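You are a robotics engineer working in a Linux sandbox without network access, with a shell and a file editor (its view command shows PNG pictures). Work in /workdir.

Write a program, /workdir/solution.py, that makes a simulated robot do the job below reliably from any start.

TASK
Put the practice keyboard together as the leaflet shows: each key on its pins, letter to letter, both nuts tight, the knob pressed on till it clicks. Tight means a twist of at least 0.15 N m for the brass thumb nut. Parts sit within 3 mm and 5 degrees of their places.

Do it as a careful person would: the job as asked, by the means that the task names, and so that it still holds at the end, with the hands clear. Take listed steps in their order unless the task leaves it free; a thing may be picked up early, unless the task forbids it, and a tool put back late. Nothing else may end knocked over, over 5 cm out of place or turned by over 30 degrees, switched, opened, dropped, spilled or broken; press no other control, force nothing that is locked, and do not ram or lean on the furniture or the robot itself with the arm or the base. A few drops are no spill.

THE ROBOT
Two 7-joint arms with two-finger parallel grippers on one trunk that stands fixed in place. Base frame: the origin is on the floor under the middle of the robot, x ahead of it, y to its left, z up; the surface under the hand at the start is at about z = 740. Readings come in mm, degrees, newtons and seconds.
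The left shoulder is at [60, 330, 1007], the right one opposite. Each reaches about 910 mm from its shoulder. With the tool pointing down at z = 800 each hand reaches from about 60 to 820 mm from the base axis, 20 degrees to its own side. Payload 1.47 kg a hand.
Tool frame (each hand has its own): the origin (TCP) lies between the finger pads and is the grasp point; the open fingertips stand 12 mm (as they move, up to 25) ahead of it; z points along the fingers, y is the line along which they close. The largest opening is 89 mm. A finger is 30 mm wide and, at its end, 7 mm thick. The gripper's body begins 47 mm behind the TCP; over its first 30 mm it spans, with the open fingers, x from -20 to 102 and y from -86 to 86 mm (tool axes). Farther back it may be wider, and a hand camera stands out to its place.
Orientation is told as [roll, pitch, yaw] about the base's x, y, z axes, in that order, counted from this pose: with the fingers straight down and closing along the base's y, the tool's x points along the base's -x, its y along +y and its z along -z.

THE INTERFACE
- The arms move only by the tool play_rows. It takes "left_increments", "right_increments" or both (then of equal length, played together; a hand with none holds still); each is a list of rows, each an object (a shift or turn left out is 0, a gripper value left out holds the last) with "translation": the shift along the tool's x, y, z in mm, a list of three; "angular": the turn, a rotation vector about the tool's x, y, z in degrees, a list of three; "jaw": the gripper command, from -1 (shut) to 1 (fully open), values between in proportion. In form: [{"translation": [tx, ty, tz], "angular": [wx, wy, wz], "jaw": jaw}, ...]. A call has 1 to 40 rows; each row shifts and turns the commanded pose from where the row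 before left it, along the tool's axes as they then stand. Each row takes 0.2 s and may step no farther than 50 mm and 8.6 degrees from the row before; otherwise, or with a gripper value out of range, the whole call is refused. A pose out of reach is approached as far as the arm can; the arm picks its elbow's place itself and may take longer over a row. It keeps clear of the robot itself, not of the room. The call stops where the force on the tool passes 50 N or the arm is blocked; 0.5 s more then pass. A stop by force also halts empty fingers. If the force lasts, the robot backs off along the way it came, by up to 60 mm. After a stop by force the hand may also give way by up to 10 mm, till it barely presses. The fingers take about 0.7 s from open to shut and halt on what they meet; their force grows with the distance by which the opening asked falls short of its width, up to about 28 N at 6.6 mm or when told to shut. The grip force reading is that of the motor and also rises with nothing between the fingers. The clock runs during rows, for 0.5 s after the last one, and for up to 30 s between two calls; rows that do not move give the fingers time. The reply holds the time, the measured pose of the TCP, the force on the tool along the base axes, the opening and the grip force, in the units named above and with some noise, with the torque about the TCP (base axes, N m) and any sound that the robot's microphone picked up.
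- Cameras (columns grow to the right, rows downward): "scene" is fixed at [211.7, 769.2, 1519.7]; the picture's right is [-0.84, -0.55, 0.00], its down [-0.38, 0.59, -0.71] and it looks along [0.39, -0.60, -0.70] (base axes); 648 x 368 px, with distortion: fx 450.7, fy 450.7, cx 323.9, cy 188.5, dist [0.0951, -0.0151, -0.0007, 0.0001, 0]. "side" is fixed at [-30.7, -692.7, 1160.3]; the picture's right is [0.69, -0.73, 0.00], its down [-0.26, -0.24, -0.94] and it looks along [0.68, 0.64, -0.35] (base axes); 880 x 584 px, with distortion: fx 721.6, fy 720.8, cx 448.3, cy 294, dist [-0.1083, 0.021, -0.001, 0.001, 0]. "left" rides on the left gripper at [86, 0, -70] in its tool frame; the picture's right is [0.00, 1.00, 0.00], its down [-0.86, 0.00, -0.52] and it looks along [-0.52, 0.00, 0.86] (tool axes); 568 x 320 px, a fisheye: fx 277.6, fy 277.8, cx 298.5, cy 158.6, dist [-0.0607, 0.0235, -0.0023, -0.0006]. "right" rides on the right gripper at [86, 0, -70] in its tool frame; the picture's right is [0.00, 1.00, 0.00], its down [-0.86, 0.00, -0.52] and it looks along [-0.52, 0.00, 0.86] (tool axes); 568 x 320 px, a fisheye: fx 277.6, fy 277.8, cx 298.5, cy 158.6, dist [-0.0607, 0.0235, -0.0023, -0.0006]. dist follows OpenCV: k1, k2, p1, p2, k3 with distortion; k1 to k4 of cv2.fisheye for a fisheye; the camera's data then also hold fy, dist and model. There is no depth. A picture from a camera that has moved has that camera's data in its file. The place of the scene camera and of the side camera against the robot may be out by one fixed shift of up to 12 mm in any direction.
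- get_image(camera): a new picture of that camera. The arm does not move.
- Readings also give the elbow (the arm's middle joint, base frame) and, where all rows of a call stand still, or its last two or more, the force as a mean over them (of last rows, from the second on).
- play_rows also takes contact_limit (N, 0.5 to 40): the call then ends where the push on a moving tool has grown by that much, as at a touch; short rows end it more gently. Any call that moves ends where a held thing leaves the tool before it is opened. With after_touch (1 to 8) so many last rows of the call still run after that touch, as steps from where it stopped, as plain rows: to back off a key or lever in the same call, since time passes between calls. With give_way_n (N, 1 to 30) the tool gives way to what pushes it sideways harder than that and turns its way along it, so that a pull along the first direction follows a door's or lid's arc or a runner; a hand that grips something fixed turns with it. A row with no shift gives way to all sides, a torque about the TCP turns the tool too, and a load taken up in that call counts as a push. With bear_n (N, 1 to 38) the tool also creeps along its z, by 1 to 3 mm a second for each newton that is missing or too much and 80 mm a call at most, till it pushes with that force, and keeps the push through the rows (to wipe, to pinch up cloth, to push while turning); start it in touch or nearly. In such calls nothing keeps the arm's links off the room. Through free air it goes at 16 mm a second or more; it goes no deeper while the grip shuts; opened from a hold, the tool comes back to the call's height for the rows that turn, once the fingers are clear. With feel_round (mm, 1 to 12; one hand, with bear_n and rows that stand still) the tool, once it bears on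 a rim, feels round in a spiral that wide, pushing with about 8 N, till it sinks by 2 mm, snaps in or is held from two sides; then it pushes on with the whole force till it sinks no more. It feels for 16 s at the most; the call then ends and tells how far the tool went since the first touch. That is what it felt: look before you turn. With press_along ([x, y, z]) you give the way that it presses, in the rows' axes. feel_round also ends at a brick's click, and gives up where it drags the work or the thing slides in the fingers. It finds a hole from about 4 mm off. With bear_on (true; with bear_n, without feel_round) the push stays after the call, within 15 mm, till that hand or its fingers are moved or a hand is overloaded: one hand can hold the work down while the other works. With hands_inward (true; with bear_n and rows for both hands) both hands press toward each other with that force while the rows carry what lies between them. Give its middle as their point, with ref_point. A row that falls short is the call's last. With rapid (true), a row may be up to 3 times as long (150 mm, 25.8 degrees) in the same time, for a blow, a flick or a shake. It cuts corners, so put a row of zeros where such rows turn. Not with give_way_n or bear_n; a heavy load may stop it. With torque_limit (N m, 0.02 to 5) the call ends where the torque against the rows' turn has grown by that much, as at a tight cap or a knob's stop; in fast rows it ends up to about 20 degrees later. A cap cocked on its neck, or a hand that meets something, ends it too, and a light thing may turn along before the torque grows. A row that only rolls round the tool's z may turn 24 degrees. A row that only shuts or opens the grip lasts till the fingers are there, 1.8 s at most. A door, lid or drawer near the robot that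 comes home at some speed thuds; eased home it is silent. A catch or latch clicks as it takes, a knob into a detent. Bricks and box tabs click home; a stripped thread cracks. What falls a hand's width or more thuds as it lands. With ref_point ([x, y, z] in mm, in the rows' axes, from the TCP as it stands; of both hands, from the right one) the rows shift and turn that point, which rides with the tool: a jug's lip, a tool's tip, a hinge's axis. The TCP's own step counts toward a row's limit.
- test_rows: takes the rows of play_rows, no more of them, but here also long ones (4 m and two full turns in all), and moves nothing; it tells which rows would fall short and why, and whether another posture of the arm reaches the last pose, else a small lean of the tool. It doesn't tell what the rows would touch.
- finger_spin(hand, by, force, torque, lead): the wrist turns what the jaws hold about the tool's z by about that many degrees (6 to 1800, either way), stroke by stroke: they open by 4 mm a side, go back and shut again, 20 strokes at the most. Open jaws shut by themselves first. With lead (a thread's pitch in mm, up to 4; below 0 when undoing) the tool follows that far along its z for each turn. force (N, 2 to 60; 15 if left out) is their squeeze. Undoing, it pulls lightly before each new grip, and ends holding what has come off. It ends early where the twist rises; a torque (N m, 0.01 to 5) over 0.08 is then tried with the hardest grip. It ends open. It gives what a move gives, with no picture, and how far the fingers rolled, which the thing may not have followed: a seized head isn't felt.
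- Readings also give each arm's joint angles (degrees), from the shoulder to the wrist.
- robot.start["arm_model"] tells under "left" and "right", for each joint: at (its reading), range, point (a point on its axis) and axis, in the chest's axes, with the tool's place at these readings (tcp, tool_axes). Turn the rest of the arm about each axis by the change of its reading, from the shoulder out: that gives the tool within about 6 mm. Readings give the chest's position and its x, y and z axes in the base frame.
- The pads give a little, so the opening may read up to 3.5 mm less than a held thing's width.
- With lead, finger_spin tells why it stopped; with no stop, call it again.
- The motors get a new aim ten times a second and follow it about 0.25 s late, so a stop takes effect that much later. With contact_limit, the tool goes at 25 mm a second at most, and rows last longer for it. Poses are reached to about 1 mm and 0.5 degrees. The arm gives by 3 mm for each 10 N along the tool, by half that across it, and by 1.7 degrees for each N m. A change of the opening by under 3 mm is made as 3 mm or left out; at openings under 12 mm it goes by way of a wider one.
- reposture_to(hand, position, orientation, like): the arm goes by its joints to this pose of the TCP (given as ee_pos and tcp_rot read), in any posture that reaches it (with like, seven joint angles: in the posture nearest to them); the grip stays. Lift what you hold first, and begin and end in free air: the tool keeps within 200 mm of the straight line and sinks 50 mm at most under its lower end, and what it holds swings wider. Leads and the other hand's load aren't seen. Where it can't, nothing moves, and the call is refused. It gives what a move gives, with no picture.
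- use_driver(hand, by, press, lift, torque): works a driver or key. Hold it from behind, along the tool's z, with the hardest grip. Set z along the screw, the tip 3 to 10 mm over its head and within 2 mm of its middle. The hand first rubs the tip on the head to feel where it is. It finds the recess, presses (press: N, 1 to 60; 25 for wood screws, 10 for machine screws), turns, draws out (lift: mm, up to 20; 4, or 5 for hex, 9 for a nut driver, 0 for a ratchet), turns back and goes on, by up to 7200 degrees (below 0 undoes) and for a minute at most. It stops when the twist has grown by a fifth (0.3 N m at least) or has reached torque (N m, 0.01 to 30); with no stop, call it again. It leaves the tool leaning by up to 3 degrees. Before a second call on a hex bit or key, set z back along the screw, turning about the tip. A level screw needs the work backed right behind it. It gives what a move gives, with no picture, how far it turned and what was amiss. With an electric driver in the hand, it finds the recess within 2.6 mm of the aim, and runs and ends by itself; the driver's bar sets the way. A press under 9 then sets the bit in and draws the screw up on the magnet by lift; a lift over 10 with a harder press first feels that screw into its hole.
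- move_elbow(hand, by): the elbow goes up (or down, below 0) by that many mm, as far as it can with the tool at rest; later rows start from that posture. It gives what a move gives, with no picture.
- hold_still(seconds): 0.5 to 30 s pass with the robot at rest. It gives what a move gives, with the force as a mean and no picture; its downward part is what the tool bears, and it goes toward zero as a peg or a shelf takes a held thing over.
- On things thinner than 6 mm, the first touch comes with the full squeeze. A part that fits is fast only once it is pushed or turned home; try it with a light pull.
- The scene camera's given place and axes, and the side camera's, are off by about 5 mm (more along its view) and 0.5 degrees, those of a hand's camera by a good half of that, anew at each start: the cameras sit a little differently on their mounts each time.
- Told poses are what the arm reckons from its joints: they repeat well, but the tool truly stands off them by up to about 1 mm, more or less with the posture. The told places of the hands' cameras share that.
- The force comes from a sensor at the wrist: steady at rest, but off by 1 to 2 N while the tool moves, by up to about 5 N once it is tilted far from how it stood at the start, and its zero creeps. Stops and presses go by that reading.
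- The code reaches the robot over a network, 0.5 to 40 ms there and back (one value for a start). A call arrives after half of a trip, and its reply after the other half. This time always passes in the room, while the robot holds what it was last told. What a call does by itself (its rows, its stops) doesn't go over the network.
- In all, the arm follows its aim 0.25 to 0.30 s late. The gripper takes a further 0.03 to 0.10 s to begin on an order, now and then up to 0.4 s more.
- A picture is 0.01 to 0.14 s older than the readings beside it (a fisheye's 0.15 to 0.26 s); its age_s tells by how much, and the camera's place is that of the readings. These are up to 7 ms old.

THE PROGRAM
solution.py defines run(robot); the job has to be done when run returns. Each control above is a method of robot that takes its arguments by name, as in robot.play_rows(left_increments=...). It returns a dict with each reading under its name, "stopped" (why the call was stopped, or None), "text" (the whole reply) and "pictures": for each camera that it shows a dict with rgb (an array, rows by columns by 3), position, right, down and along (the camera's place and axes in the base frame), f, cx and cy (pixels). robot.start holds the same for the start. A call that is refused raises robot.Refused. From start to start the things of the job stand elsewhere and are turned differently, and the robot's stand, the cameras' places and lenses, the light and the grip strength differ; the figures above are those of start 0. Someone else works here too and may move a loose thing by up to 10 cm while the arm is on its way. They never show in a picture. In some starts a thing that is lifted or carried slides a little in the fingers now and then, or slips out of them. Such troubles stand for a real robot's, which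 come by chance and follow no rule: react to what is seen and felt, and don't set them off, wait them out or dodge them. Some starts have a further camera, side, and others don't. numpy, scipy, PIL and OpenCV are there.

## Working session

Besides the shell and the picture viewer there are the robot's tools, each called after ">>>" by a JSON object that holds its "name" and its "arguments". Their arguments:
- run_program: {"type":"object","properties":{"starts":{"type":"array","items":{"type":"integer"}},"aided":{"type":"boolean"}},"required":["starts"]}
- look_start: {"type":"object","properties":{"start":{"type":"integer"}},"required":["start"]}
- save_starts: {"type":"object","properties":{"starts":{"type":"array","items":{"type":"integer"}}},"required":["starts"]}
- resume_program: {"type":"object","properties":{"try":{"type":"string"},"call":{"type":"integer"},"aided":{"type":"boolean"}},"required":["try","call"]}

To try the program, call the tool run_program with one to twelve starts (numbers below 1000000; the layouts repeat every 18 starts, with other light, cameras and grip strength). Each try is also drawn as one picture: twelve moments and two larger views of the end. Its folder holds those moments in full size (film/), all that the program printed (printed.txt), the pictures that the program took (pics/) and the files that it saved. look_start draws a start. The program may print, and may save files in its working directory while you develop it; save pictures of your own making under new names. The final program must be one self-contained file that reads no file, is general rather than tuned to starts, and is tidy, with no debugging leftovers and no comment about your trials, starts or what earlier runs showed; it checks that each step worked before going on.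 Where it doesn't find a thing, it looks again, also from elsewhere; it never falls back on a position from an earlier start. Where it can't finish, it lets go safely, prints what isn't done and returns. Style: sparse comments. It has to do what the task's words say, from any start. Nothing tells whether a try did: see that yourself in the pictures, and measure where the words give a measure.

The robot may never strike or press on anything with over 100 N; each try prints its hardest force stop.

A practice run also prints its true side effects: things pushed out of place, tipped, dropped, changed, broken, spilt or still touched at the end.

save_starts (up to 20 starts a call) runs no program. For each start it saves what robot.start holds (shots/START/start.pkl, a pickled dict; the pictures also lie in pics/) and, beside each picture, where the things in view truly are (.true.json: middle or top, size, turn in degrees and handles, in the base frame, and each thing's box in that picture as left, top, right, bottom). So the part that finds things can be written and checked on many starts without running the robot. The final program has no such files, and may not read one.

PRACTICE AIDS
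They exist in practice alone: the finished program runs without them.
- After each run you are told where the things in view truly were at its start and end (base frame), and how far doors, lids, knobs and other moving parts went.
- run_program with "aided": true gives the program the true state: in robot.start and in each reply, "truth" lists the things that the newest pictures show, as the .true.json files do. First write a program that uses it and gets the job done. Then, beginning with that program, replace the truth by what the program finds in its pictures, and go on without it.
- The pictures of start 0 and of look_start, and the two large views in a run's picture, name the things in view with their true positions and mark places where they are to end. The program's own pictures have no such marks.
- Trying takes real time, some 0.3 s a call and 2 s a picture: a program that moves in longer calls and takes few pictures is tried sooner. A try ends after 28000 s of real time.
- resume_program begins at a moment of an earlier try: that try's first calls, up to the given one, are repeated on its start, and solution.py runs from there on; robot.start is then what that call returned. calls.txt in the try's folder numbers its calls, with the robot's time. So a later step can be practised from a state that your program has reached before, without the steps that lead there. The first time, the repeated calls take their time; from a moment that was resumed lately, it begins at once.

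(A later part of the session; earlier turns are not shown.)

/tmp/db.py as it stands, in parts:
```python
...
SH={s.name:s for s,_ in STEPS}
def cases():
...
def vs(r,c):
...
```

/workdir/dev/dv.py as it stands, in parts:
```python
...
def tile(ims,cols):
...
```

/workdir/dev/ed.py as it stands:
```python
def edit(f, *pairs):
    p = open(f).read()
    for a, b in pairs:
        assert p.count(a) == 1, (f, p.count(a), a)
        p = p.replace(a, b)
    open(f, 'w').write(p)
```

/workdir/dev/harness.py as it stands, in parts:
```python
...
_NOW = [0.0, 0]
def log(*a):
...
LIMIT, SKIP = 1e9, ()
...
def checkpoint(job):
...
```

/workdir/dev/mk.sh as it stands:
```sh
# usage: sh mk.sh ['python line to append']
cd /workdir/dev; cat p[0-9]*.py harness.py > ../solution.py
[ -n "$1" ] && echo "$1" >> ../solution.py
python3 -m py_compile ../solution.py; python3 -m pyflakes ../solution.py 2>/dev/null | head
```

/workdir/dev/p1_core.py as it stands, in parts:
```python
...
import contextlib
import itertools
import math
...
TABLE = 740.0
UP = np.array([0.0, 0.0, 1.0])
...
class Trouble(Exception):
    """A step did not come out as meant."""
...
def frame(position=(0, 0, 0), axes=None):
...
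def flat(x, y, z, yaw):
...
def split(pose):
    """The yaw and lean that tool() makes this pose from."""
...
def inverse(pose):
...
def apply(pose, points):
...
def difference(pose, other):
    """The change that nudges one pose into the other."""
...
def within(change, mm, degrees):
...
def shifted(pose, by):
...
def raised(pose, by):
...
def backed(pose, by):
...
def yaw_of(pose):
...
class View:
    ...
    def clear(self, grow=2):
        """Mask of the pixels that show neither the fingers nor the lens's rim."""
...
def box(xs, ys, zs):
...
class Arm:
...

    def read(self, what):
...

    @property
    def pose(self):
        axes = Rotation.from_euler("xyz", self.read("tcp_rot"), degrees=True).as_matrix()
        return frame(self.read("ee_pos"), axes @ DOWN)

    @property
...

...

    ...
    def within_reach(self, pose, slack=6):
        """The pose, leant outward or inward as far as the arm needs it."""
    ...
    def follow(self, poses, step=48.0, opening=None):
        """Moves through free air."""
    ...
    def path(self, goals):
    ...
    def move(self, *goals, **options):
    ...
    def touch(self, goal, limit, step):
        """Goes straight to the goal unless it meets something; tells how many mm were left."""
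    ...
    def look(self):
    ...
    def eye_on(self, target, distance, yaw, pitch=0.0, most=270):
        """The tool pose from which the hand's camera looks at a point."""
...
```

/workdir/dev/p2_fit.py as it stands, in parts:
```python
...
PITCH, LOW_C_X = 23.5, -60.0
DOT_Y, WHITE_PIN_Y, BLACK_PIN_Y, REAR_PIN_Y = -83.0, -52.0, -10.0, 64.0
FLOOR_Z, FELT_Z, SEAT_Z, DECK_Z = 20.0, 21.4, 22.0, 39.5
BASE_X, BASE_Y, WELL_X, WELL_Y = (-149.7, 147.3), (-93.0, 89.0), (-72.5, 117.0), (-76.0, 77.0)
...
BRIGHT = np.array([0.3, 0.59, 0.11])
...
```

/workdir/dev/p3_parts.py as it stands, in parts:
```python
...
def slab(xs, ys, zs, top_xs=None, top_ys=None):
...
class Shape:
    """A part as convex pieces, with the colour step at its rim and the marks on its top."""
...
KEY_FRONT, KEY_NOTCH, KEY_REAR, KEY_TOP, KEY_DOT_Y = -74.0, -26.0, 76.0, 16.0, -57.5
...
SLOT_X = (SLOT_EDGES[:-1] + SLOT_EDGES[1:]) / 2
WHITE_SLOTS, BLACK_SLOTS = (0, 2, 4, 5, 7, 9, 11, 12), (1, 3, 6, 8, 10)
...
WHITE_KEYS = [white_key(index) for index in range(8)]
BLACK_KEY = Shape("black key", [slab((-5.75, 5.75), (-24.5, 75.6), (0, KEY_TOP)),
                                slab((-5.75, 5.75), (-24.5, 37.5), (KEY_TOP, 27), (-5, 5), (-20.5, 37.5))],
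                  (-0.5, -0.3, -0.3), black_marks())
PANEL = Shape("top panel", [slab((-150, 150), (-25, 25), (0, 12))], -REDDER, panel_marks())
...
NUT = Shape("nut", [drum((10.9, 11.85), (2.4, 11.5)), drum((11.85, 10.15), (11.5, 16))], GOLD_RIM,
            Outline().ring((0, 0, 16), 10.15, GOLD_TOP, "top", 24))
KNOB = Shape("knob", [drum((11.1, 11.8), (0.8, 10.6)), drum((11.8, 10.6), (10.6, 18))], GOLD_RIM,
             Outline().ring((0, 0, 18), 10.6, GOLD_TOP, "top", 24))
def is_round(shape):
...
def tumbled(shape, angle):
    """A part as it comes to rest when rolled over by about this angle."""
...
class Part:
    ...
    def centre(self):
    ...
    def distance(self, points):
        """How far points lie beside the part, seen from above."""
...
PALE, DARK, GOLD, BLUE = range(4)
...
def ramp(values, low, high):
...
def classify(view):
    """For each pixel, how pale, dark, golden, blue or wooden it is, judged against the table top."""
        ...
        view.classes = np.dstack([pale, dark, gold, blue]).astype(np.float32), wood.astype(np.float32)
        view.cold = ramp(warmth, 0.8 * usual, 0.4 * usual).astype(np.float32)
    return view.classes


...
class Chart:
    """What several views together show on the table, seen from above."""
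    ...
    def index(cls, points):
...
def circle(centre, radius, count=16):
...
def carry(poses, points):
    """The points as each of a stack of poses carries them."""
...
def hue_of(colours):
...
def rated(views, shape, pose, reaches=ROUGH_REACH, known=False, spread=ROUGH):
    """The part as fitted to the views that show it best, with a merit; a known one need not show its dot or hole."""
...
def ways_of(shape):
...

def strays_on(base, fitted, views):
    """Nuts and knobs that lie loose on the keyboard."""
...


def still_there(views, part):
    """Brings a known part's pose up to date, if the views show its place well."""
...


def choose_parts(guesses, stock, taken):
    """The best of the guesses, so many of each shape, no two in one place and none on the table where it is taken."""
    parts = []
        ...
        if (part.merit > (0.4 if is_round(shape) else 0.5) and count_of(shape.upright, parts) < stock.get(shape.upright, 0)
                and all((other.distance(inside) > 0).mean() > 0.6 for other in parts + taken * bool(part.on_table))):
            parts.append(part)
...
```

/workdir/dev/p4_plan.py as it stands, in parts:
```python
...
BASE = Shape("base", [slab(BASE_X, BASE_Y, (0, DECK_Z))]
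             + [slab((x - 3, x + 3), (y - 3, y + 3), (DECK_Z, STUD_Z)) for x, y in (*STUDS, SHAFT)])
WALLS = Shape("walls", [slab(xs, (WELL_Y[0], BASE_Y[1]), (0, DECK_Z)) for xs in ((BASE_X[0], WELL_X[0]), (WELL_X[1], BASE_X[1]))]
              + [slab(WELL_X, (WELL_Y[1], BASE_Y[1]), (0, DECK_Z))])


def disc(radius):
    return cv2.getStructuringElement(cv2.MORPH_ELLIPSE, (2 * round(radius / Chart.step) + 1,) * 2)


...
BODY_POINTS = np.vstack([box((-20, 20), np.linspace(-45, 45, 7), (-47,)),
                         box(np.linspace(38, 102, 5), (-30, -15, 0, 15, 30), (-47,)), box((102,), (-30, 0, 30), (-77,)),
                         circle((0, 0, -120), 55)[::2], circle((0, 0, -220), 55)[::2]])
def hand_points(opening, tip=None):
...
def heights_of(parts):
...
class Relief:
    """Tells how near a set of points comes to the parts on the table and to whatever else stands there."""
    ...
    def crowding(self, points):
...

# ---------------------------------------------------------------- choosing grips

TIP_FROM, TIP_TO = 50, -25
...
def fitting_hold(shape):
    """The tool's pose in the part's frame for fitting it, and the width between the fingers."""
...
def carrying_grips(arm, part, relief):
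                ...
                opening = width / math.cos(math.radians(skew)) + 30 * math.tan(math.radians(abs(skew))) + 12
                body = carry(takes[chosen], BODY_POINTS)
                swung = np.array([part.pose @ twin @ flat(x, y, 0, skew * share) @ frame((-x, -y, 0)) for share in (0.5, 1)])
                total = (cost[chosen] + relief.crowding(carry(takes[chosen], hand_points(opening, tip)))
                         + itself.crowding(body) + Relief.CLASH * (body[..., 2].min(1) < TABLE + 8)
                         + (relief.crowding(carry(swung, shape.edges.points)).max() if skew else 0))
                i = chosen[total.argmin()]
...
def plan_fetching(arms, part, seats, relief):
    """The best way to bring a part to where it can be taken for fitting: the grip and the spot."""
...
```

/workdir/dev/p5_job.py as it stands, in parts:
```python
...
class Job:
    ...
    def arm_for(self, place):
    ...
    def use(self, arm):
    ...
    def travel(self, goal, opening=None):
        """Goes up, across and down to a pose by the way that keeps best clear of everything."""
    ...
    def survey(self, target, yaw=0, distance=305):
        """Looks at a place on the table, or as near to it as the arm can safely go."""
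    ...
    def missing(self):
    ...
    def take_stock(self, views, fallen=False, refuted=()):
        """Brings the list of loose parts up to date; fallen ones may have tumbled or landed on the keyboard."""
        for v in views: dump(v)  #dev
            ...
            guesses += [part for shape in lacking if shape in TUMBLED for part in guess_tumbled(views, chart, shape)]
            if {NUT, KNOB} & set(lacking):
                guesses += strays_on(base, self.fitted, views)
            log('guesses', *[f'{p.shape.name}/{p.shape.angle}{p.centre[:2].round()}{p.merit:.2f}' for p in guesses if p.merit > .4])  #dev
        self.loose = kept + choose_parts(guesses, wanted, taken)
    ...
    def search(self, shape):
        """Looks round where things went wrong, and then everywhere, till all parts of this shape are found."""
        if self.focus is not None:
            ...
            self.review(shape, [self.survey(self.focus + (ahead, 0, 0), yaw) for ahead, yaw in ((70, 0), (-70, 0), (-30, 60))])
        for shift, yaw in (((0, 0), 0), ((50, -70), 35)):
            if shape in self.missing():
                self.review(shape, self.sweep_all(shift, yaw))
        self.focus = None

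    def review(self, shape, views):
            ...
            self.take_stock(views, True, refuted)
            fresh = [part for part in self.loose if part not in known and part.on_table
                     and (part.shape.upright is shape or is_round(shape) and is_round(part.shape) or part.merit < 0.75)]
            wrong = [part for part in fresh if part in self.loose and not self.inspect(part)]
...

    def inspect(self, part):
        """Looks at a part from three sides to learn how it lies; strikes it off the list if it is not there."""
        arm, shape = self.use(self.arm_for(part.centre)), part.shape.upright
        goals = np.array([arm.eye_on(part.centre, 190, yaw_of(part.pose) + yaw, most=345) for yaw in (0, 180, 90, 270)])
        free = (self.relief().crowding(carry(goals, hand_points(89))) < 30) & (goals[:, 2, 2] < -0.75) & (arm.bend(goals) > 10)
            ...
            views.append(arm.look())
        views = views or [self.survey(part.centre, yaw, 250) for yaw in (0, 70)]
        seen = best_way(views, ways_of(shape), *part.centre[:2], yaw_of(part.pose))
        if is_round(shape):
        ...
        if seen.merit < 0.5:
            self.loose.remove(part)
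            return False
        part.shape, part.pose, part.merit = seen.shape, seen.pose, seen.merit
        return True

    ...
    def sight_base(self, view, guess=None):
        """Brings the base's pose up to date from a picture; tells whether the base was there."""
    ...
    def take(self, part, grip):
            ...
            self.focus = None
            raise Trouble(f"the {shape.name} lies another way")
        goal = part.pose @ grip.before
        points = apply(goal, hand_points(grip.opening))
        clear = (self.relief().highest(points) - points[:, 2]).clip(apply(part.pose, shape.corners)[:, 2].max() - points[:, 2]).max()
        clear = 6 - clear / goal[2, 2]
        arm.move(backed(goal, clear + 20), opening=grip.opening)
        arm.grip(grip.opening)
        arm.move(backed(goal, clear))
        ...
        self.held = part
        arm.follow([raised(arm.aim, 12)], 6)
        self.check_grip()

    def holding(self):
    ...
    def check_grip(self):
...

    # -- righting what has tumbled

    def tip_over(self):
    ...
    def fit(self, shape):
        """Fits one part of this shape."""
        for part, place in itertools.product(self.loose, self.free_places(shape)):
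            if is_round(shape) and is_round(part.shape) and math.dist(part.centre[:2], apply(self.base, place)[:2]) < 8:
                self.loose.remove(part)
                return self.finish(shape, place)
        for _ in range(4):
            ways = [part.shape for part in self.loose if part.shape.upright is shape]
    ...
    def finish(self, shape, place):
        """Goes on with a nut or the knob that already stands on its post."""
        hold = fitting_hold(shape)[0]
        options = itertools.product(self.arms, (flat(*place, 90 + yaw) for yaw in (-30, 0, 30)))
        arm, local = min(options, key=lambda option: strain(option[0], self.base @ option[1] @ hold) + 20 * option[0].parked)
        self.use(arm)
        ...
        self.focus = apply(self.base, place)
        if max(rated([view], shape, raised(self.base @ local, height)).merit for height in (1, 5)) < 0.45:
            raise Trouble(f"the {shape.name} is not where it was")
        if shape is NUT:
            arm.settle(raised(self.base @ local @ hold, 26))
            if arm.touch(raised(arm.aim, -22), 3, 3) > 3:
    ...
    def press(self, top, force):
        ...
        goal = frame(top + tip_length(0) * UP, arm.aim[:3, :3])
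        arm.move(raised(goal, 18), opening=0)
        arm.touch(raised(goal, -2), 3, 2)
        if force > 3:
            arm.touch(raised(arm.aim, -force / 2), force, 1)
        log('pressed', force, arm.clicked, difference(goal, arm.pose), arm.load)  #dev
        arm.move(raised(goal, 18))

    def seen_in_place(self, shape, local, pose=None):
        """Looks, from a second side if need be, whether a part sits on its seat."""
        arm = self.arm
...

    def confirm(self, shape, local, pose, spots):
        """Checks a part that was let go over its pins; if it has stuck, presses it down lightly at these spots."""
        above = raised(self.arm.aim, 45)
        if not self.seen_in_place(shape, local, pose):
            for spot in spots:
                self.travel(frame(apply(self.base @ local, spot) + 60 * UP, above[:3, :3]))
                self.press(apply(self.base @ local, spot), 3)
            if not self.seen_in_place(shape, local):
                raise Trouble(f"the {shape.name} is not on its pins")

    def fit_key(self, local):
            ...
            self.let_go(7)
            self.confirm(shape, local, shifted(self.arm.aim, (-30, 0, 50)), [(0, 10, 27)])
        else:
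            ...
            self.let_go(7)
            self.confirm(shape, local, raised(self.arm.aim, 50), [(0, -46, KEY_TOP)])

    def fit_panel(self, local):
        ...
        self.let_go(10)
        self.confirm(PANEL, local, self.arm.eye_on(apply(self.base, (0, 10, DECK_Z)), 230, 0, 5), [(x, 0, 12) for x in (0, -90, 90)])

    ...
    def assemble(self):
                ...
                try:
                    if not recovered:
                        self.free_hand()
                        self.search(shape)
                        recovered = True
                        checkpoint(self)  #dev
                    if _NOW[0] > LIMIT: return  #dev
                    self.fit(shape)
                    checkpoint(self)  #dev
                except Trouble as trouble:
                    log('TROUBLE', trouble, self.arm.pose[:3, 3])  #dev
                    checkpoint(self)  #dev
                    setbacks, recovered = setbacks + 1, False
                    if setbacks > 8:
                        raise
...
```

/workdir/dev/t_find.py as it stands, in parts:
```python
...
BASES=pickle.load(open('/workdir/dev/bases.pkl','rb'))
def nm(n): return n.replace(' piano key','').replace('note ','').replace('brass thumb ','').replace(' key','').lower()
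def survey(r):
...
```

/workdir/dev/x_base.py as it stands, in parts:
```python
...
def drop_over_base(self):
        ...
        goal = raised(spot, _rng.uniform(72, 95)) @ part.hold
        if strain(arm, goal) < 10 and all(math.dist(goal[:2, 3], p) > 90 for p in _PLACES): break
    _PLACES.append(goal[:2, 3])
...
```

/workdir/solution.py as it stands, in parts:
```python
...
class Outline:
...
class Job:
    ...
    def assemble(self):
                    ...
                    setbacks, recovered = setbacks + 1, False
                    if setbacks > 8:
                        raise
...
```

```bash
cd /workdir/dev; python3 - <<'E'
from ed import edit
s=open('p3_parts.py').read()
a=s.index('def strays_on'); b=s.index('def still_there')
open('p3_parts.py','w').write(s[:a]+s[b:])
edit('p3_parts.py',
('''    @property
    def on_table(self):
        return self.centre[2] < TABLE + DECK_Z

''',''),
('''no two in one place and none on the table where it is taken."""''','''no two in one place and none where it is taken."""'''),
('parts + taken * bool(part.on_table))):','parts + taken)):'),
('''        view.cold = ramp(warmth, 0.8 * usual, 0.4 * usual).astype(np.float32)
''','''        view.cold = ramp(warmth, 0.8 * usual, 0.4 * usual).astype(np.float32)
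        view.warm = ramp(warmth, usual + 0.05, usual + 0.35) * (soft[..., 1] > 0.55 * soft[..., 0])
'''))
edit('p4_plan.py',
('''              + [slab(WELL_X, (WELL_Y[1], BASE_Y[1]), (0, DECK_Z))])
''','''              + [slab(WELL_X, (WELL_Y[1], BASE_Y[1]), (0, DECK_Z))])
PINS = ([(LOW_C_X + index * PITCH, WHITE_PIN_Y) for index in range(8)] + [(SLOT_X[slot], BLACK_PIN_Y) for slot in BLACK_SLOTS]
        + [(x, REAR_PIN_Y) for x in SLOT_X])
KEYBED = Shape("base", [slab(BASE_X, BASE_Y, (0, FELT_Z)), *WALLS.pieces, *BASE.pieces[1:]]
               + [slab((x - 1.5, x + 1.5), (y - 1.5, y + 1.5), (FELT_Z, PIN_Z)) for x, y in PINS])
'''),
('''# ---------------------------------------------------------------- choosing grips
''','''# ---------------------------------------------------------------- finding a part that has fallen on the keyboard

STRIPE = Shape("stripe", [slab((-110, 110), (-4, 4), (8, 12))])


def colour_of(shape):
    return GOLD if is_round(shape) else DARK if shape.upright is BLACK_KEY else BLUE if shape in (PANEL, KEYBED) else PALE


def evidence(view, kind, known):
    """For each pixel: 1 where no known part accounts for this colour, below 0 where it has another."""
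    classes, wood = classify(view)
    soft = cv2.GaussianBlur(view.rgb, (0, 0), 0.8)
    light = soft @ BRIGHT
    dark = ramp(np.ptp(hue_of(soft), axis=-1), 0.45, 0.25) * ramp(light / np.average(light, weights=wood + 1e-6), 0.5, 0.35)
    # The blue panel is told from the blue base by its stripe.
    share = {PALE: classes[..., PALE], DARK: dark, GOLD: view.warm, BLUE: 1 - classes[..., BLUE]}[kind]
    fresh = np.ones(share.shape, np.uint8)
    for part in known + [Part(STRIPE, part.pose) for part in known if part.shape is PANEL]:
        for corners in map(np.vstack, part.shape.pieces * (colour_of(part.shape) == kind != BLUE)):
            pixels = view.pixels(apply(part.pose, (corners[:, None] + corners).reshape(-1, 3) / 2))
            cv2.fillConvexPoly(fresh, cv2.convexHull(np.round(pixels).astype(np.int32)), 0)
    fresh = cv2.erode(fresh, np.ones((5, 5), np.uint8))
    return np.where(view.clear(), share * fresh - 0.7 * (1 - share), np.nan).astype(np.float32)


@functools.cache
def probes(shape):
    """Points just under a part's top, clear of its dot, and points just beside that top."""
    depth = lambda points: -np.min([(points @ faces[:, :3].T + faces[:, 3]).max(1) for faces in shape.faces], 0)
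    points = np.random.default_rng(0).uniform(shape.low, shape.high, (20000, 3))
    top = points[(depth(points) > 0.3) & (depth(points + 2 * UP) < 0)]
    beside = (top[:, None] + circle((0, 0, 0), 6, 4)).reshape(-1, 3)
    dot = (np.hypot(top[:, 0], top[:, 1] - KEY_DOT_Y) < 9.5) & (shape in WHITE_KEYS)
    return top[~dot], beside[depth(beside) < -2.5]


def resting(heights, shape, places):
    """The poses in which a part would come to rest at these places: x, y, yaw, and more height and tilt."""
    poses = np.tile(np.eye(4), (len(places), 1, 1))
    poses[:, :3, :3] = Rotation.from_euler("z", places[:, 2:3], degrees=True).as_matrix()
    poses[:, :2, 3] = places[:, :2]
    axis, half = int(shape is not PANEL), shape.high - shape.middle
    points = (half * box(*(np.linspace(-1, 1, 25) if i == axis else (-0.6, 0.6) for i in (0, 1)), (0,))).astype(np.float32)
    ground = heights[Chart.index(carry(poses, points))]
    slopes = np.float32([0] if is_round(shape) else np.linspace(-0.5, 0.5, 21))
    lifts = np.array([(ground - slope * points[:, axis]).max(1) + 2 * abs(slope) for slope in slopes])
    tilts = np.arcsin(slopes[lifts.argmin(0)]) + np.radians(places[:, 4])
    poses[:, :3, :3] = poses[:, :3, :3] @ Rotation.from_rotvec(tilts[:, None] * np.cross(np.eye(3)[axis], UP)).as_matrix()
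    poses[:, 2, 3] = TABLE + lifts.min(0) + places[:, 3] + shape.middle[2]
    return poses @ frame(-shape.middle)


def find_stray(views, shape, base, known):
    """The pose on or against the keyboard in which a part best accounts for its colour in the views."""
    known = [Part(KEYBED, base), *known]
    heights, images = heights_of(known), [evidence(view, colour_of(shape), known) for view in views]
    random = np.random.default_rng(0)

    def shown(points):
        return np.array([cv2.remap(image, view.pixels(points).astype(np.float32), None, cv2.INTER_LINEAR, borderValue=np.nan)
                         for view, image in zip(views, images)])

    def best(way, places, count):
        poses = resting(heights, way, places)
        top, beside = (shown(carry(poses, points[:count])) for points in probes(STRIPE if way is PANEL else way))
        merits = ((np.nansum(top, 0) / np.maximum(np.isfinite(top).sum(0), 2)).mean(1)
                  - 1.3 * np.fmax(np.fmin.reduce(beside), 0).mean(1) - 0.0007 * (places[:, 3:] ** 2).sum(1))
        order = np.argsort(-merits)[:40]
        return places[order], Part(way, poses[order[0]], merits[order[0]])

    def scattered(yaw):
        overhang = min(55, (shape.high - shape.low).max() / 2 - 10)
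        spots = apply(base, random.uniform(BASE.low - overhang, BASE.high + overhang, (20000, 3)))
        return np.c_[spots[:, :2], yaw_of(base) + random.uniform(-yaw, yaw, len(spots)), 0 * spots[:, :2]]

    rough, found = np.vstack([best(shape, scattered(yaw), 16)[0] for yaw in (180, 180, 180, 40, 10)]), []
    for way in ways_of(shape):
        places = np.vstack([rough, rough + (0, 0, 180, 0, 0)])
        for spread in (5, 4, 3, 2, 1.5, 1):
            places, part = best(way, random.normal(np.resize(places, (1200, 5)), spread * np.array([1, 1, 0.6, 0.4, 0.4])), 120)
        found.append(part)
    log('strays', *[f'{p.shape.angle}:{p.merit:.2f}' for p in found], apply(inverse(base), max(found, key=merit_of).centre))  #dev
    return max(found, key=merit_of)


# ---------------------------------------------------------------- choosing grips
'''),
('''                body = carry(takes[chosen], BODY_POINTS)
''','''                body, hand = carry(takes[chosen], BODY_POINTS), carry(takes[chosen], hand_points(opening, tip))
'''),
('''                total = (cost[chosen] + relief.crowding(carry(takes[chosen], hand_points(opening, tip)))
                         + itself.crowding(body) + Relief.CLASH * (body[..., 2].min(1) < TABLE + 8)
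''','''                total = (cost[chosen] + relief.crowding(hand) + itself.crowding(body)
                         + Relief.CLASH * ((body[..., 2].min(1) < TABLE + 8) | (hand[..., 2].min(1) < TABLE - 3))
'''))
edit('p2_fit.py',('FLOOR_Z, FELT_Z, SEAT_Z, DECK_Z = 20.0, 21.4, 22.0, 39.5','FLOOR_Z, FELT_Z, SEAT_Z, PIN_Z, DECK_Z = 20.0, 21.4, 22.0, 34.0, 39.5'))
edit('p1_core.py',('import itertools','import functools\nimport itertools'))
edit('p5_job.py',
('''fallen ones may have tumbled or landed on the keyboard."""''','''fallen ones may have tumbled."""'''),
('''            if {NUT, KNOB} & set(lacking):
                guesses += strays_on(base, self.fitted, views)
''',''),
('''        """Looks round where things went wrong, and then everywhere, till all parts of this shape are found."""''',
 '''        """Looks where things went wrong, on the keyboard and then everywhere, till all parts of this shape are found."""'''),
('''        for shift, yaw in (((0, 0), 0), ((50, -70), 35)):
''','''        if shape in self.missing():
            self.recover(shape)
        for shift, yaw in (((0, 0), 0), ((50, -70), 35)):
'''),
('if part not in known and part.on_table\n','if part not in known\n'),
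('''    def inspect(self, part):
        """Looks at a part from three sides to learn how it lies; strikes it off the list if it is not there."""
        arm, shape = self.use(self.arm_for(part.centre)), part.shape.upright
''','''    def look_round(self, part):
        arm = self.use(self.arm_for(part.centre))
'''),
('''        views = views or [self.survey(part.centre, yaw, 250) for yaw in (0, 70)]
''','''        return views or [self.survey(part.centre, yaw, 250) for yaw in (0, 70)]

    def inspect(self, part):
        """Looks at a part from three sides to learn how it lies; strikes it off the list if it is not there."""
        views, shape = self.look_round(part), part.shape.upright
'''),
('''            raise Trouble(f"the {shape.name} lies another way")
        goal = part.pose @ grip.before
''','''            raise Trouble(f"the {shape.name} lies another way")
        self.grasp(part, grip)

    def grasp(self, part, grip, leeway=0):
        """Comes down on a part, grips and lifts it; its height and width may be out by so many mm more than usual."""
        arm, shape, goal = self.arm, part.shape, part.pose @ grip.before
'''),
('''        self.loose.remove(part)
        left = arm.touch(goal, 4, 4)
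        if left > 3 or not within(difference(goal, arm.pose), 4, 2) or abs(arm.grip(0) - grip.width) > 2.5:
''','''        self.loose = [other for other in self.loose if other is not part]
        left = arm.touch(goal, 4, 2 if leeway else 4)
        if left and leeway:
            arm.follow([backed(arm.aim, 2)])
        if (left > 3 + leeway or not within(difference(goal, arm.pose), 4 + 2 * leeway, 2)
                or not max(5, grip.width - 2.5 - leeway) < arm.grip(0) < grip.width + 2.5 + leeway):
'''),
('''        arm.follow([raised(arm.aim, 12)], 6)
        self.check_grip()
''','''        if not leeway:
            arm.follow([raised(arm.aim, 12)], 6)
        elif arm.touch(raised(arm.aim, 30), 6, 2):
            raise Trouble(f"the {shape.name} is stuck")
        self.check_grip()
'''),
('''    # -- righting what has tumbled
''','''    # -- righting what has fallen

    def recover(self, shape):
        """Looks for a part on the keyboard; fits it if it has fallen into place, or else lays it on the table."""
        arm, views = self.use(self.arm_for(self.base[:3, 3])), []
        for y, yaw in ((-50, 0), (30, 0), (0, 75), (0, 150)):
            self.travel(arm.eye_on(apply(self.base, (0, y, 30)), 270, yaw * arm.side, 8, most=345), 89)
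            views.append(arm.look())
        self.sight_base(views[0])
        part = find_stray(views, shape, self.base, self.fitted + self.loose)
        if part.merit > 0.12:
            part = find_stray(views[::2] + self.look_round(part), shape, self.base, self.fitted + self.loose)
        if part.merit < (0.18 if shape in WHITE_KEYS else 0.35):
            return
        for place in self.free_places(shape):
            seat = self.base @ frame(place)
            square = abs(seat[:3, 1] @ part.pose[:3, 1]) > 0.99 and not (shape is BLACK_KEY and part.shape.angle % 180)
            if math.dist(part.centre[:2], apply(seat, shape.middle)[:2]) < 8 and (square or is_round(shape)):
                try:
                    return self.finish(shape, place)
                except Trouble:
                    self.free_hand()
        self.lift_off(part)

    def lift_off(self, part):
        relief, plans = Relief([Part(KEYBED, self.base)] + self.fitted + self.loose, self.room), []
        for lift in (0, 3, 6, 9):
            higher = Part(part.shape, raised(part.pose, lift))
            grip, spot = plan_fetching(self.arms, higher, self.seats(part.shape), relief)
            plans += [(grip.cost + 12 * lift, higher, grip, spot)] if grip else []
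        cost, part, grip, spot = min(plans, key=lambda plan: plan[0], default=(math.inf, part, None, None))
        log('lift off', [round(plan[0]) for plan in plans], grip and (grip.arm.name, grip.before[:3, 3], split(grip.before), grip.width))  #dev
        if cost > Relief.CLASH:
            raise Trouble(f"the {part.shape.name} cannot be taken where it lies")
        self.use(grip.arm)
        self.travel(grip.arm.within_reach(backed(part.pose @ grip.before, 70)), grip.opening)
        self.grasp(part, grip, 12)
        self.lay(spot)
        self.inspect(part)
'''),
('''        for part, place in itertools.product(self.loose, self.free_places(shape)):
            if is_round(shape) and is_round(part.shape) and math.dist(part.centre[:2], apply(self.base, place)[:2]) < 8:
                self.loose.remove(part)
                return self.finish(shape, place)
''',''),
('''        """Goes on with a nut or the knob that already stands on its post."""
        hold = fitting_hold(shape)[0]
        options = itertools.product(self.arms, (flat(*place, 90 + yaw) for yaw in (-30, 0, 30)))
''','''        """Goes on with a part that already stands on its pins or post."""
        hold = fitting_hold(shape)[0]
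        options = itertools.product(self.arms, (flat(*place, yaw) for yaw in ((60, 90, 120) if is_round(shape) else (0,))))
'''),
('''        if max(rated([view], shape, raised(self.base @ local, height)).merit for height in (1, 5)) < 0.45:
            raise Trouble(f"the {shape.name} is not where it was")
        if shape is NUT:
''','''        if not is_round(shape):
            self.press_home(shape, local, arm.aim[:3, :3])
        elif max(rated([view], shape, raised(self.base @ local, height)).merit for height in (1, 5)) < 0.45:
            raise Trouble(f"the {shape.name} is not where it was")
        elif shape is NUT:
'''),
('''        log('pressed', force, arm.clicked, difference(goal, arm.pose), arm.load)  #dev
        arm.move(raised(goal, 18))
''','''        log('pressed', force, arm.clicked, difference(goal, arm.pose), arm.load)  #dev
        height = arm.pose[2, 3] - goal[2, 3]
        arm.move(raised(goal, 18))
        return height
'''),
('''    def confirm(self, shape, local, pose, spots):
        """Checks a part that was let go over its pins; if it has stuck, presses it down lightly at these spots."""
        above = raised(self.arm.aim, 45)
        if not self.seen_in_place(shape, local, pose):
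            for spot in spots:
                self.travel(frame(apply(self.base @ local, spot) + 60 * UP, above[:3, :3]))
                self.press(apply(self.base @ local, spot), 3)
            if not self.seen_in_place(shape, local):
                raise Trouble(f"the {shape.name} is not on its pins")
''','''    def confirm(self, shape, local, pose):
        """Checks a part that was let go over its pins."""
        axes = self.arm.aim[:3, :3]
        if not self.seen_in_place(shape, local, pose):
            self.press_home(shape, local, axes)

    def press_home(self, shape, local, axes):
        """Presses lightly on a part that may have stuck on its pins."""
        for spot in {BLACK_KEY: [(0, 10, 27)], PANEL: box((0, -90, 90), (0,), (12,))}.get(shape, [(0, -46, KEY_TOP)]):
            self.travel(frame(apply(self.base @ local, spot) + 70 * UP, axes))
            height = self.press(apply(self.base @ local, spot), 3)
        if height > 1.5 or not self.seen_in_place(shape, local):
            raise Trouble(f"the {shape.name} is not on its pins")
'''),
('shifted(self.arm.aim, (-30, 0, 50)), [(0, 10, 27)])','shifted(self.arm.aim, (-30, 0, 50)))'),
('raised(self.arm.aim, 50), [(0, -46, KEY_TOP)])','raised(self.arm.aim, 50))'),
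('230, 0, 5), [(x, 0, 12) for x in (0, -90, 90)])','230, 0, 5))'),
('''        arm.move(raised(goal, 18), opening=0)
''','''        arm.move(raised(goal, 18 if force > 3 else 32), opening=0)
'''),
('''        arm.move(raised(goal, 18))
        return height''','''        arm.move(raised(goal, max(height, 0) + 18))
        return height'''),
('''                    if not recovered:
                        self.free_hand()
                        self.search(shape)
                        recovered = True
                        checkpoint(self)  #dev
                    if _NOW[0] > LIMIT: return  #dev
                    self.fit(shape)
''','''                    if _NOW[0] > LIMIT: return  #dev
                    if recovered:
                        self.fit(shape)
                    else:
                        self.free_hand()
                        self.search(shape)
                        recovered = True
'''))
E
python3 --version; cat x_drop.py; sh mk.sh
cat > /tmp/st4.py <<'E'
import sys; sys.path.insert(0,'/tmp')
from db import *
import sol
sol.log=lambda *a:None
np.set_printoptions(precision=1,suppress=True,linewidth=200)
prev={}
for n,(r,c) in enumerate(cases()):
    if int(r[9:])%2!=int(sys.argv[1]): continue
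    V=vs(r,c); t=time.time(); K=[Part(SH[k],c['base']@frame(p)) for k,p in c['fitted']]+[Part(SH[k],p) for k,p in c['loose']]+prev.get(r,[])
    p=find_stray(V,SH[c['name']],c['base'],K); t=time.time()-t
    neg=find_stray(V,SH[c['name']],c['base'],K+[p]) if p.shape is not PANEL else p
    if p.merit>.2: prev.setdefault(r,[]).append(p)
    T=[x for x in c['truth'] or [] if x['name'].lower().replace('note ','').replace(' piano key','').replace('brass thumb ','')==c['name'].lower().replace(' key','')]
    T=min(T,key=lambda x:math.dist(x['centre'],p.centre),default=None)
    print(n,r[9:],c['name'],p.shape.angle,f'{p.merit:.2f} neg {neg.merit:.2f}',apply(inverse(c['base']),neg.centre),apply(inverse(c['base']),p.centre),'|',T and (apply(inverse(p.pose),T['centre'])-p.shape.middle,T['tilt']),round(t,1),flush=True)
E
export OMP_NUM_THREADS=1 OPENBLAS_NUM_THREADS=1; (python3 /tmp/st4.py 0 > /tmp/o0 2>&1 & sleep 3; python3 /tmp/st4.py 1 > /tmp/o1 2>&1; wait); cat /tmp/o0 /tmp/o1 | sort -n
```

```text
Python 3.13.15

_rng = np.random.default_rng()
DRILL = [('black key', 2), *[(str(n), 1) for n in _rng.choice(NOTES, 3, replace=False)], ('nut', 2), ('knob', 2)]
FIT = False
class Done(Exception): pass
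_DROPS = {}
_pick = Job.pick
def _pick2(self, shape):
    seat = _pick(self, shape)
    arm = self.arm
    if not shape.angle and _DROPS.get(shape.name, 0) > 0:
        _DROPS[shape.name] -= 1
        up = arm.within_reach(raised(arm.aim, 95), 20)
        roll = _rng.uniform(45, 70)
        tries = [frame(up[:3, 3], turn([0, 0, y]) @ up[:3, :3]) for y in (0, 30, -30, 60, -60, 90, -90, 120, -120)]
        tries = [(u, u @ frame(axes=turn([s * roll, 0, 0]))) for u in tries for s in (1, -1)]
        ok = lambda g: (arm.slack(g) > 30 and arm.bend(g) > 15 and 70 < arm.winding(g) < 290
                        and -280 < g[1, 3] - WRIST_LENGTH * g[1, 2] and g[0, 3] - WRIST_LENGTH * g[0, 2] < 680)
        tries = [t for t in tries if ok(t[1]) and 40 < arm.winding(t[0]) < 320]
        arm.follow([up])
        if tries:
            up = tries[0][0]; arm.move(up); arm.follow([tries[0][1]])
        arm.rest(); arm.resync()
        log('DROP', shape.name, round(roll) if tries else 0, arm.pose[:3, 3])
        arm.play([{'jaw': 0.5}])
        arm.follow([up])
        raise Trouble('provoked')
    if not shape.angle and not FIT:
        self.put_aside(); raise Done
    return seat
Job.pick = _pick2
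def _assemble(self):
    for name, count in DRILL:
        shape = SHAPES[name]; _DROPS[name] = count; setbacks, recovered = 0, True
        log('DRILL', name)
        while setbacks < 6:
            try:
                if not recovered:
                    self.free_hand(); self.search(shape); recovered = True
                    if shape in self.missing(): log('LOST', name); break
                self.fit(shape)
            except Done:
                log('DONE', name, setbacks); break
            except Trouble as trouble:
                log('TROUBLE', trouble, self.arm.pose[:3, 3]); checkpoint(self)
                setbacks, recovered = setbacks + ('provoked' not in str(trouble)), False
        else:
            log('GAVEUP', name); self.free_hand()
Job.assemble = _assemble
_fit = Job.fit
def _fit2(self, shape):
    for _ in range(4):
        ways = [p.shape for p in self.loose if p.shape.upright is shape and p.shape.angle]
        if ways:
            self.pick(ways[0]); (self.tip_over if is_round(shape) else self.hand_over)()
    _fit(self, shape)
Job.fit = _fit2
0 0 B -90 0.84 neg -0.04 [-0.7 -8.7 43.5] [ -73.7 -126.7   32.7] | (array([  4.7, -20.9, -10.1]), 84) 3.4
1 0 high C 0 0.28 neg -0.09 [ 37.8 -16.8  72.1] [ 45.4 -16.4  57.9] | (array([ 0.1,  0.5, -0.9]), 0) 3.7
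2 0 knob 0 0.64 neg 0.31 [ 33.2 101.3  40.3] [-106.    67.2   41.3] | None 3.0
3 1 A 180 0.99 neg -0.03 [-207.8  152.8   27.3] [-116.3 -120.6    8.4] | (array([-0.9,  1.3, -0.4]), 180) 3.7
4 1 B -90 0.87 neg -0.01 [-55.1 -29.8  47.1] [101.3  32.   54. ] | (array([ 0.5,  1.3, -6.9]), 0) 3.6
5 1 knob 0 0.66 neg -0.22 [-35.9 -56.2  38.3] [-75.  -26.3  39.8] | None 3.0
6 2 high C 0 0.90 neg 0.36 [-76.4 142.3  59.6] [-85.   42.8  49.1] | (array([ 1.3, -0.9, -2.1]), 0) 3.6
7 2 nut 180 1.00 neg 0.22 [92.4 96.4 42. ] [ 66.1 -36.7  45.1] | (array([-0.5, -2.7,  0.9]), 0) 2.9
8 2 top panel 0 0.84 neg 0.84 [31.7 78.4 64.1] [31.7 78.4 64.1] | (array([ 3.5,  1.3, -1.2]), 1) 2.1
9 3 G 0 0.51 neg 0.00 [-70.6 -29.3  48.8] [-68.3  61.4  46.6] | (array([ 0.9, -2.2,  0.5]), 0) 3.6
10 3 A 0 0.96 neg -0.02 [  3.5 -11.2  43.6] [  52.3 -100.4   24. ] | (array([2.7, 0.1, 2. ]), 102) 3.6
11 3 knob 180 0.66 neg -0.01 [ 38.5 110.9  11.4] [ -15.1 -108.9    5.2] | None 2.9
12 4 black key 90 0.75 neg -0.09 [31.  57.8 41.2] [ 63.2 -56.2  33.6] | (array([ 0.6, -0.2,  2.5]), 79) 3.5
13 4 A 0 0.86 neg 0.33 [ 52.8 157.   65.7] [ 30.7 115.8  39.7] | (array([-0.9,  0.5,  0.5]), 16) 3.3
14 4 nut 90 0.58 neg 0.41 [ 64.3 114.7  11. ] [ 95.1 119.3   9.8] | (array([131.1, 368.4,  -5.5]), 0) 2.7
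15 5 A 180 0.58 neg -0.10 [ 20.5 -45.9  58.6] [ 30.8 -40.4  46.6] | (array([-1.6,  1.8, -0.7]), 0) 3.5
16 5 B 0 0.93 neg 0.48 [-100.2  166.5   50.4] [-107.    73.8   48.1] | (array([ 1.9, -0.4, -1.1]), 0) 3.6
17 5 knob 0 0.99 neg 0.18 [-11.7 -59.4  36.3] [-20.3 -86.2  30.4] | None 2.9
18 6 B 90 0.33 neg -0.07 [-76.2 -31.5  50.7] [-54.5  19.8  59.7] | (array([ -0.6, -19.2,  -4.3]), 0) 3.4
19 6 high C 0 0.97 neg -0.10 [ 3.5 -6.9 42.9] [-142.3  -32.9   46.3] | (array([-0.4, -0.2,  0.7]), 0) 3.4
20 6 knob 180 0.98 neg 0.49 [141.1  88.8  50.6] [132.2 -36.1  45.6] | None 2.8
21 7 black key 0 0.13 neg -0.07 [ 71.8 129.3   7.1] [172.3  44.1   8.1] | (array([-1.5,  2.5, -2. ]), 90) 3.4
22 7 low C 0 0.97 neg -0.01 [-177.3  150.5   25.4] [-51.4  38.2  44.8] | (array([-0.8,  1. , -0.9]), 9) 3.5
23 7 black key 0 0.11 neg -0.08 [ 83.9 131.    5.7] [173.3  45.    7.4] | (array([-2.2,  1.3, -1.4]), 90) 3.5
24 7 nut 180 0.99 neg 0.48 [ 45.  117.8   9.1] [ 8.1  8.4 27.6] | (array([-0.1, -0.5,  0.4]), 180) 3.1
25 8 nut 180 -0.29 neg -0.01 [161.  -48.2  56.5] [-35.7 -56.8  43.4] | (array([236.5, 112.3, -34.5]), 180) 2.9
26 8 knob 0 1.00 neg 0.19 [-12.8 -57.   34.8] [20.2 80.1 60. ] | None 2.9
27 8 nut 180 0.51 neg -0.10 [18.3 77.3 67.1] [-42.2 -86.2  28.1] | (array([-2. , -1.1, -0.1]), 0) 2.9
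28 9 top panel 0 0.68 neg 0.68 [ 13.1 140.   -5.5] [ 13.1 140.   -5.5] | (array([  5.7, -74.2,  62.5]), 4) 2.0
29 9 nut 90 0.86 neg 0.55 [ 46.4 102.5  68.6] [20.5 93.1 50.8] | (array([  5.4, -10.8,  20.7]), 176) 2.7
30 9 knob 0 0.86 neg 0.43 [ 46.2 103.1  69.4] [-99.  -11.7  41.6] | None 2.7
31 10 A 180 0.94 neg -0.00 [-60.5 -28.1  48.1] [  88.1 -107.1   31.6] | (array([ 4.2, -9.8, -8.5]), 90) 3.4
32 10 B 0 0.73 neg 0.18 [-153.4   56.    67.3] [-121.4   -1.5   47.7] | (array([ 6. , -2.6, 11.4]), 11) 3.4
33 10 knob 0 0.99 neg 0.23 [134.9  93.6  46. ] [90.6 17.5 29.2] | None 2.8
34 11 top panel 0 1.00 neg 1.00 [ 8.6 30.5 56.5] [ 8.6 30.5 56.5] | (array([ 0.1, -0.3, -1.5]), 0) 2.1
35 11 nut 180 1.00 neg 0.60 [92.4 98.7 43.5] [139.  -47.9  46.2] | (array([-1.1, -0. ,  0.8]), 0) 2.8
36 11 knob 0 0.69 neg 0.58 [95.1 97.4 45. ] [-100.4  -41.2   41.4] | None 2.8
```

```bash
cd /workdir/dev; python3 - <<'E'
from ed import edit
edit('p3_parts.py',('usual + 0.05, usual + 0.35','usual + 0.15, usual + 0.45'))
edit('p4_plan.py',
('''    random = np.random.default_rng(0)

    def shown''','''    random, overhang = np.random.default_rng(0), 0 if is_round(shape) else 0.3 * np.ptp(shape.corners[:, 1])

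    def shown'''),
('''- 0.0007 * (places[:, 3:] ** 2).sum(1))
''','''- 0.0005 * (places[:, 3:] ** 2).sum(1)
                  - 0.1 * np.maximum(known[0].distance(places) - overhang, 0))
'''),
('''    def scattered(yaw):
        overhang = min(55, (shape.high - shape.low).max() / 2 - 10)
        spots = apply(base, random.uniform(BASE.low - overhang, BASE.high + overhang, (20000, 3)))
        return np.c_[spots[:, :2], yaw_of(base) + random.uniform(-yaw, yaw, len(spots)), 0 * spots[:, :2]]

    rough, found = np.vstack([best(shape, scattered(yaw), 16)[0] for yaw in (180, 180, 180, 40, 10)]), []
''','''    def scattered(yaw, lift):
        places = random.uniform(-1, 1, (20000, 5)) * (0, 0, yaw, lift, 0) + (0, 0, yaw_of(base), 0, 0)
        places[:, :2] = apply(base, random.uniform(BASE.low - overhang, BASE.high + overhang, (20000, 3)))[:, :2]
        return places

    rough = np.vstack([best(shape, scattered(yaw, lift), 16)[0] for yaw in (180, 180, 180, 40, 10) for lift in (0, 14)])
    found = []
'''),
('np.resize(places, (1200, 5))','np.resize(places, (1600, 5))'))
E
export OMP_NUM_THREADS=1 OPENBLAS_NUM_THREADS=1; (python3 /tmp/st4.py 0 > /tmp/o0 2>&1 & sleep 3; python3 /tmp/st4.py 1 > /tmp/o1 2>&1; wait); cat /tmp/o0 /tmp/o1 | sort -n
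```

```text
0 0 B -90 0.85 neg -0.04 [-0.8 -7.7 42.1] [ -74.  -127.1   31.9] | (array([  4.5, -21.6,  -9.5]), 84) 6.0
1 0 high C 0 0.29 neg -0.08 [ 37.7 -17.   71.6] [ 45.5 -16.2  57.7] | (array([-0.1,  0.4, -0.7]), 0) 5.5
2 0 knob 180 0.52 neg -0.20 [24.4 88.9 55.4] [-106.7   66.9   38.8] | None 4.8
3 1 A 180 0.99 neg -0.01 [-68.8 -29.2  48.8] [-116.1 -121.     8.1] | (array([-0.5,  1.6, -0.1]), 180) 6.0
4 1 B -90 0.87 neg -0.01 [-42.4 -34.   51. ] [101.2  32.3  54. ] | (array([ 0.6,  1. , -7. ]), 0) 5.5
5 1 knob 0 0.63 neg -0.20 [-74.9 -27.8  50.4] [-75.1 -26.1  36.7] | None 4.7
6 2 high C 0 0.90 neg 0.36 [-69.8 132.7  69.8] [-85.2  42.5  48.9] | (array([ 1.4, -0.5, -1.9]), 0) 5.7
7 2 nut 180 0.99 neg 0.29 [-12.7 -55.6  32. ] [ 66.2 -36.7  45.2] | (array([-2.4,  1.2,  0.8]), 0) 4.7
8 2 top panel 0 0.94 neg 0.94 [25.6 78.9 66. ] [25.6 78.9 66. ] | (array([ 2.5, -1.1, -3.1]), 1) 3.8
9 3 G 0 0.51 neg 0.01 [-74.9 -28.5  47.6] [-68.3  61.4  46.7] | (array([ 0.8, -2.3,  0.4]), 0) 5.7
10 3 A 0 0.96 neg 0.04 [-62.  133.9  61.1] [  51.6 -100.5   23.4] | (array([3. , 0.8, 2.5]), 102) 5.6
11 3 knob 180 -0.10 neg -0.42 [-29.1 -92.8  42.3] [-18.3 -92.8  26.9] | None 4.8
12 4 black key 90 0.75 neg -0.09 [30.3 58.3 39.1] [ 63.2 -56.7  32.5] | (array([1.1, 0.3, 3.5]), 79) 5.7
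13 4 A 0 0.86 neg 0.13 [ 43.3 131.6  70.8] [ 30.9 115.9  39.9] | (array([-1.1,  0.4,  0.2]), 16) 5.9
14 4 nut 0 0.07 neg -0.03 [82.  89.  47.5] [53.4 89.  48.8] | (array([-427.4,   14.2,  -42.6]), 0) 4.9
15 5 A 180 0.58 neg 0.02 [-126.4  133.3   53.3] [ 30.7 -40.7  46.5] | (array([-1.2,  1.7, -0.5]), 0) 5.7
16 5 B 0 0.93 neg 0.26 [-112.5  133.5   62.8] [-107.    73.9   47.6] | (array([ 1.8, -0.4, -0.6]), 0) 5.8
17 5 knob 0 0.96 neg 0.17 [-12.5 -59.6  32.9] [-20.7 -86.1  30.1] | None 4.8
18 6 B 90 0.34 neg -0.03 [-77.5 -31.6  47.9] [-54.6  19.4  60.5] | (array([ -0.4, -18.7,  -5.5]), 0) 6.0
19 6 high C 0 0.98 neg -0.10 [ 3.2 -7.  41.7] [-142.3  -33.1   46.6] | (array([-0.4, -0. ,  0.4]), 0) 5.9
20 6 knob 180 0.98 neg 0.09 [135.7  88.   54.6] [132.3 -35.2  45.1] | None 4.8
21 7 black key 0 0.15 neg -0.09 [128.  109.5  39.6] [174.   44.7   4.8] | (array([-3.1,  1.8,  1.2]), 90) 5.6
22 7 low C 0 0.98 neg 0.15 [-108.6  128.9   69.1] [-51.4  38.2  46.2] | (array([-0.7,  0.8, -2.3]), 9) 5.6
23 7 black key 0 0.12 neg -0.11 [77.6 96.3 24. ] [173.6  44.6   6.9] | (array([-2.4,  1.8, -1. ]), 90) 5.7
24 7 nut 180 0.99 neg 0.22 [-149.6  -87.7   57.8] [ 7.9  8.4 26.8] | (array([ 0.1, -0.3,  1.2]), 180) 4.8
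25 8 nut 90 -0.25 neg -0.30 [147.2 -59.5  89.5] [147.2 -45.1  62.3] | (array([-30.5,  74. , -52.7]), 180) 4.9
26 8 knob 0 1.00 neg 0.20 [-12.1 -57.1  30.9] [20.2 79.8 59.3] | None 4.8
27 8 nut 90 0.37 neg -0.08 [18.4 78.5 64.8] [-41.6 -87.2  25.4] | (array([3.5, 0.5, 2.6]), 0) 5.1
28 9 top panel 0 0.92 neg 0.92 [22.6 67.7 56.3] [22.6 67.7 56.3] | (array([ 1.2, -1.3,  0.6]), 4) 3.9
29 9 nut 180 0.91 neg 0.30 [-10.4 -55.   32.7] [23.2 80.2 72.8] | (array([-0.6,  0.2, -1.8]), 176) 4.7
30 9 knob 0 0.82 neg 0.21 [-10.3 -58.6  30.9] [-98.9 -11.6  37.6] | None 4.6
31 10 A 180 0.95 neg -0.01 [-55.  -31.3  44.2] [  88.4 -107.2   31.4] | (array([ 3.9, -9.7, -8.4]), 90) 5.7
32 10 B 0 0.75 neg 0.23 [-146.9   22.2   79. ] [-115.1    0.2   59.5] | (array([ 0.4,  0.4, -0.5]), 11) 5.7
33 10 knob 0 0.99 neg 0.12 [-11.  -58.3  31.5] [90.5 17.4 29.6] | None 4.7
34 11 top panel 0 0.99 neg 0.99 [ 9.2 30.5 56.5] [ 9.2 30.5 56.5] | (array([-0.4, -0.4, -1.5]), 0) 3.8
35 11 nut 180 0.99 neg 0.06 [83.8 89.  49.5] [139.3 -47.2  46.2] | (array([ 0.3, -0.8,  0.8]), 0) 4.7
36 11 knob 0 0.58 neg 0.09 [78.8 88.9 47.6] [-100.5  -41.4   40.4] | None 4.6
```

```bash
cd /workdir/dev; python3 - <<'E'
from ed import edit
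edit('p4_plan.py',
('''        merits = ((np.nansum(top, 0) / np.maximum(np.isfinite(top).sum(0), 2)).mean(1)
                  - 1.3 * np.fmax(np.fmin.reduce(beside), 0).mean(1) - 0.0005 * (places[:, 3:] ** 2).sum(1)
                  - 0.1 * np.maximum(known[0].distance(places) - overhang, 0))
''','''        merits = (np.nansum(top, 0) / np.maximum(np.isfinite(top).sum(0), 2)).mean(1)
        merits -= 1.3 * np.fmax(np.fmin.reduce(beside), 0).mean(1)
        merits -= 0.0005 * (places[:, 3:] ** 2).sum(1) + 0.0015 * np.minimum(places[:, 3], 0) ** 2
        merits -= 0.1 * np.maximum(known[0].distance(places) - overhang, 0)
'''))
s=open('x_base.py').read()
s=s[:s.index('def _assemble')].replace(" and all(math.dist(goal[:2, 3], p) > 90 for p in _PLACES)","")
s+='''
_hover, _DONE = Job.hover, set()
def _hover2(self, local, offset):
    key, r = len(self.fitted), _rng.uniform()
    if key in _DONE: return _hover(self, local, offset)
    _DONE.add(key); arm, part = self.arm, self.held
    p = 0.2 if part.shape in WHITE_KEYS else 0.25 if part.shape is BLACK_KEY else 0.4
    if r < p * 0.6:
        _hover(self, local, offset)
        arm.follow([shifted(arm.aim, (*_rng.normal(0, _rng.choice([0.5, 2, 5]), 2), -_rng.uniform(0, 10)))])
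        log('DROP hover', part.shape.name)
        arm.grip(part.width + 6)
    elif r < p:
        drop_over_base(self)
    else:
        return _hover(self, local, offset)
    raise Trouble('provoked')
Job.hover = _hover2
'''
open('x_rec.py','w').write(s)
E
sh mk.sh "$(cat x_rec.py)"; sed -i 's/if setbacks > 8:/if setbacks > 4:/' ../solution.py; mkdir -p bak4; cp p*.py bak4/
```

```text
(no output)
```

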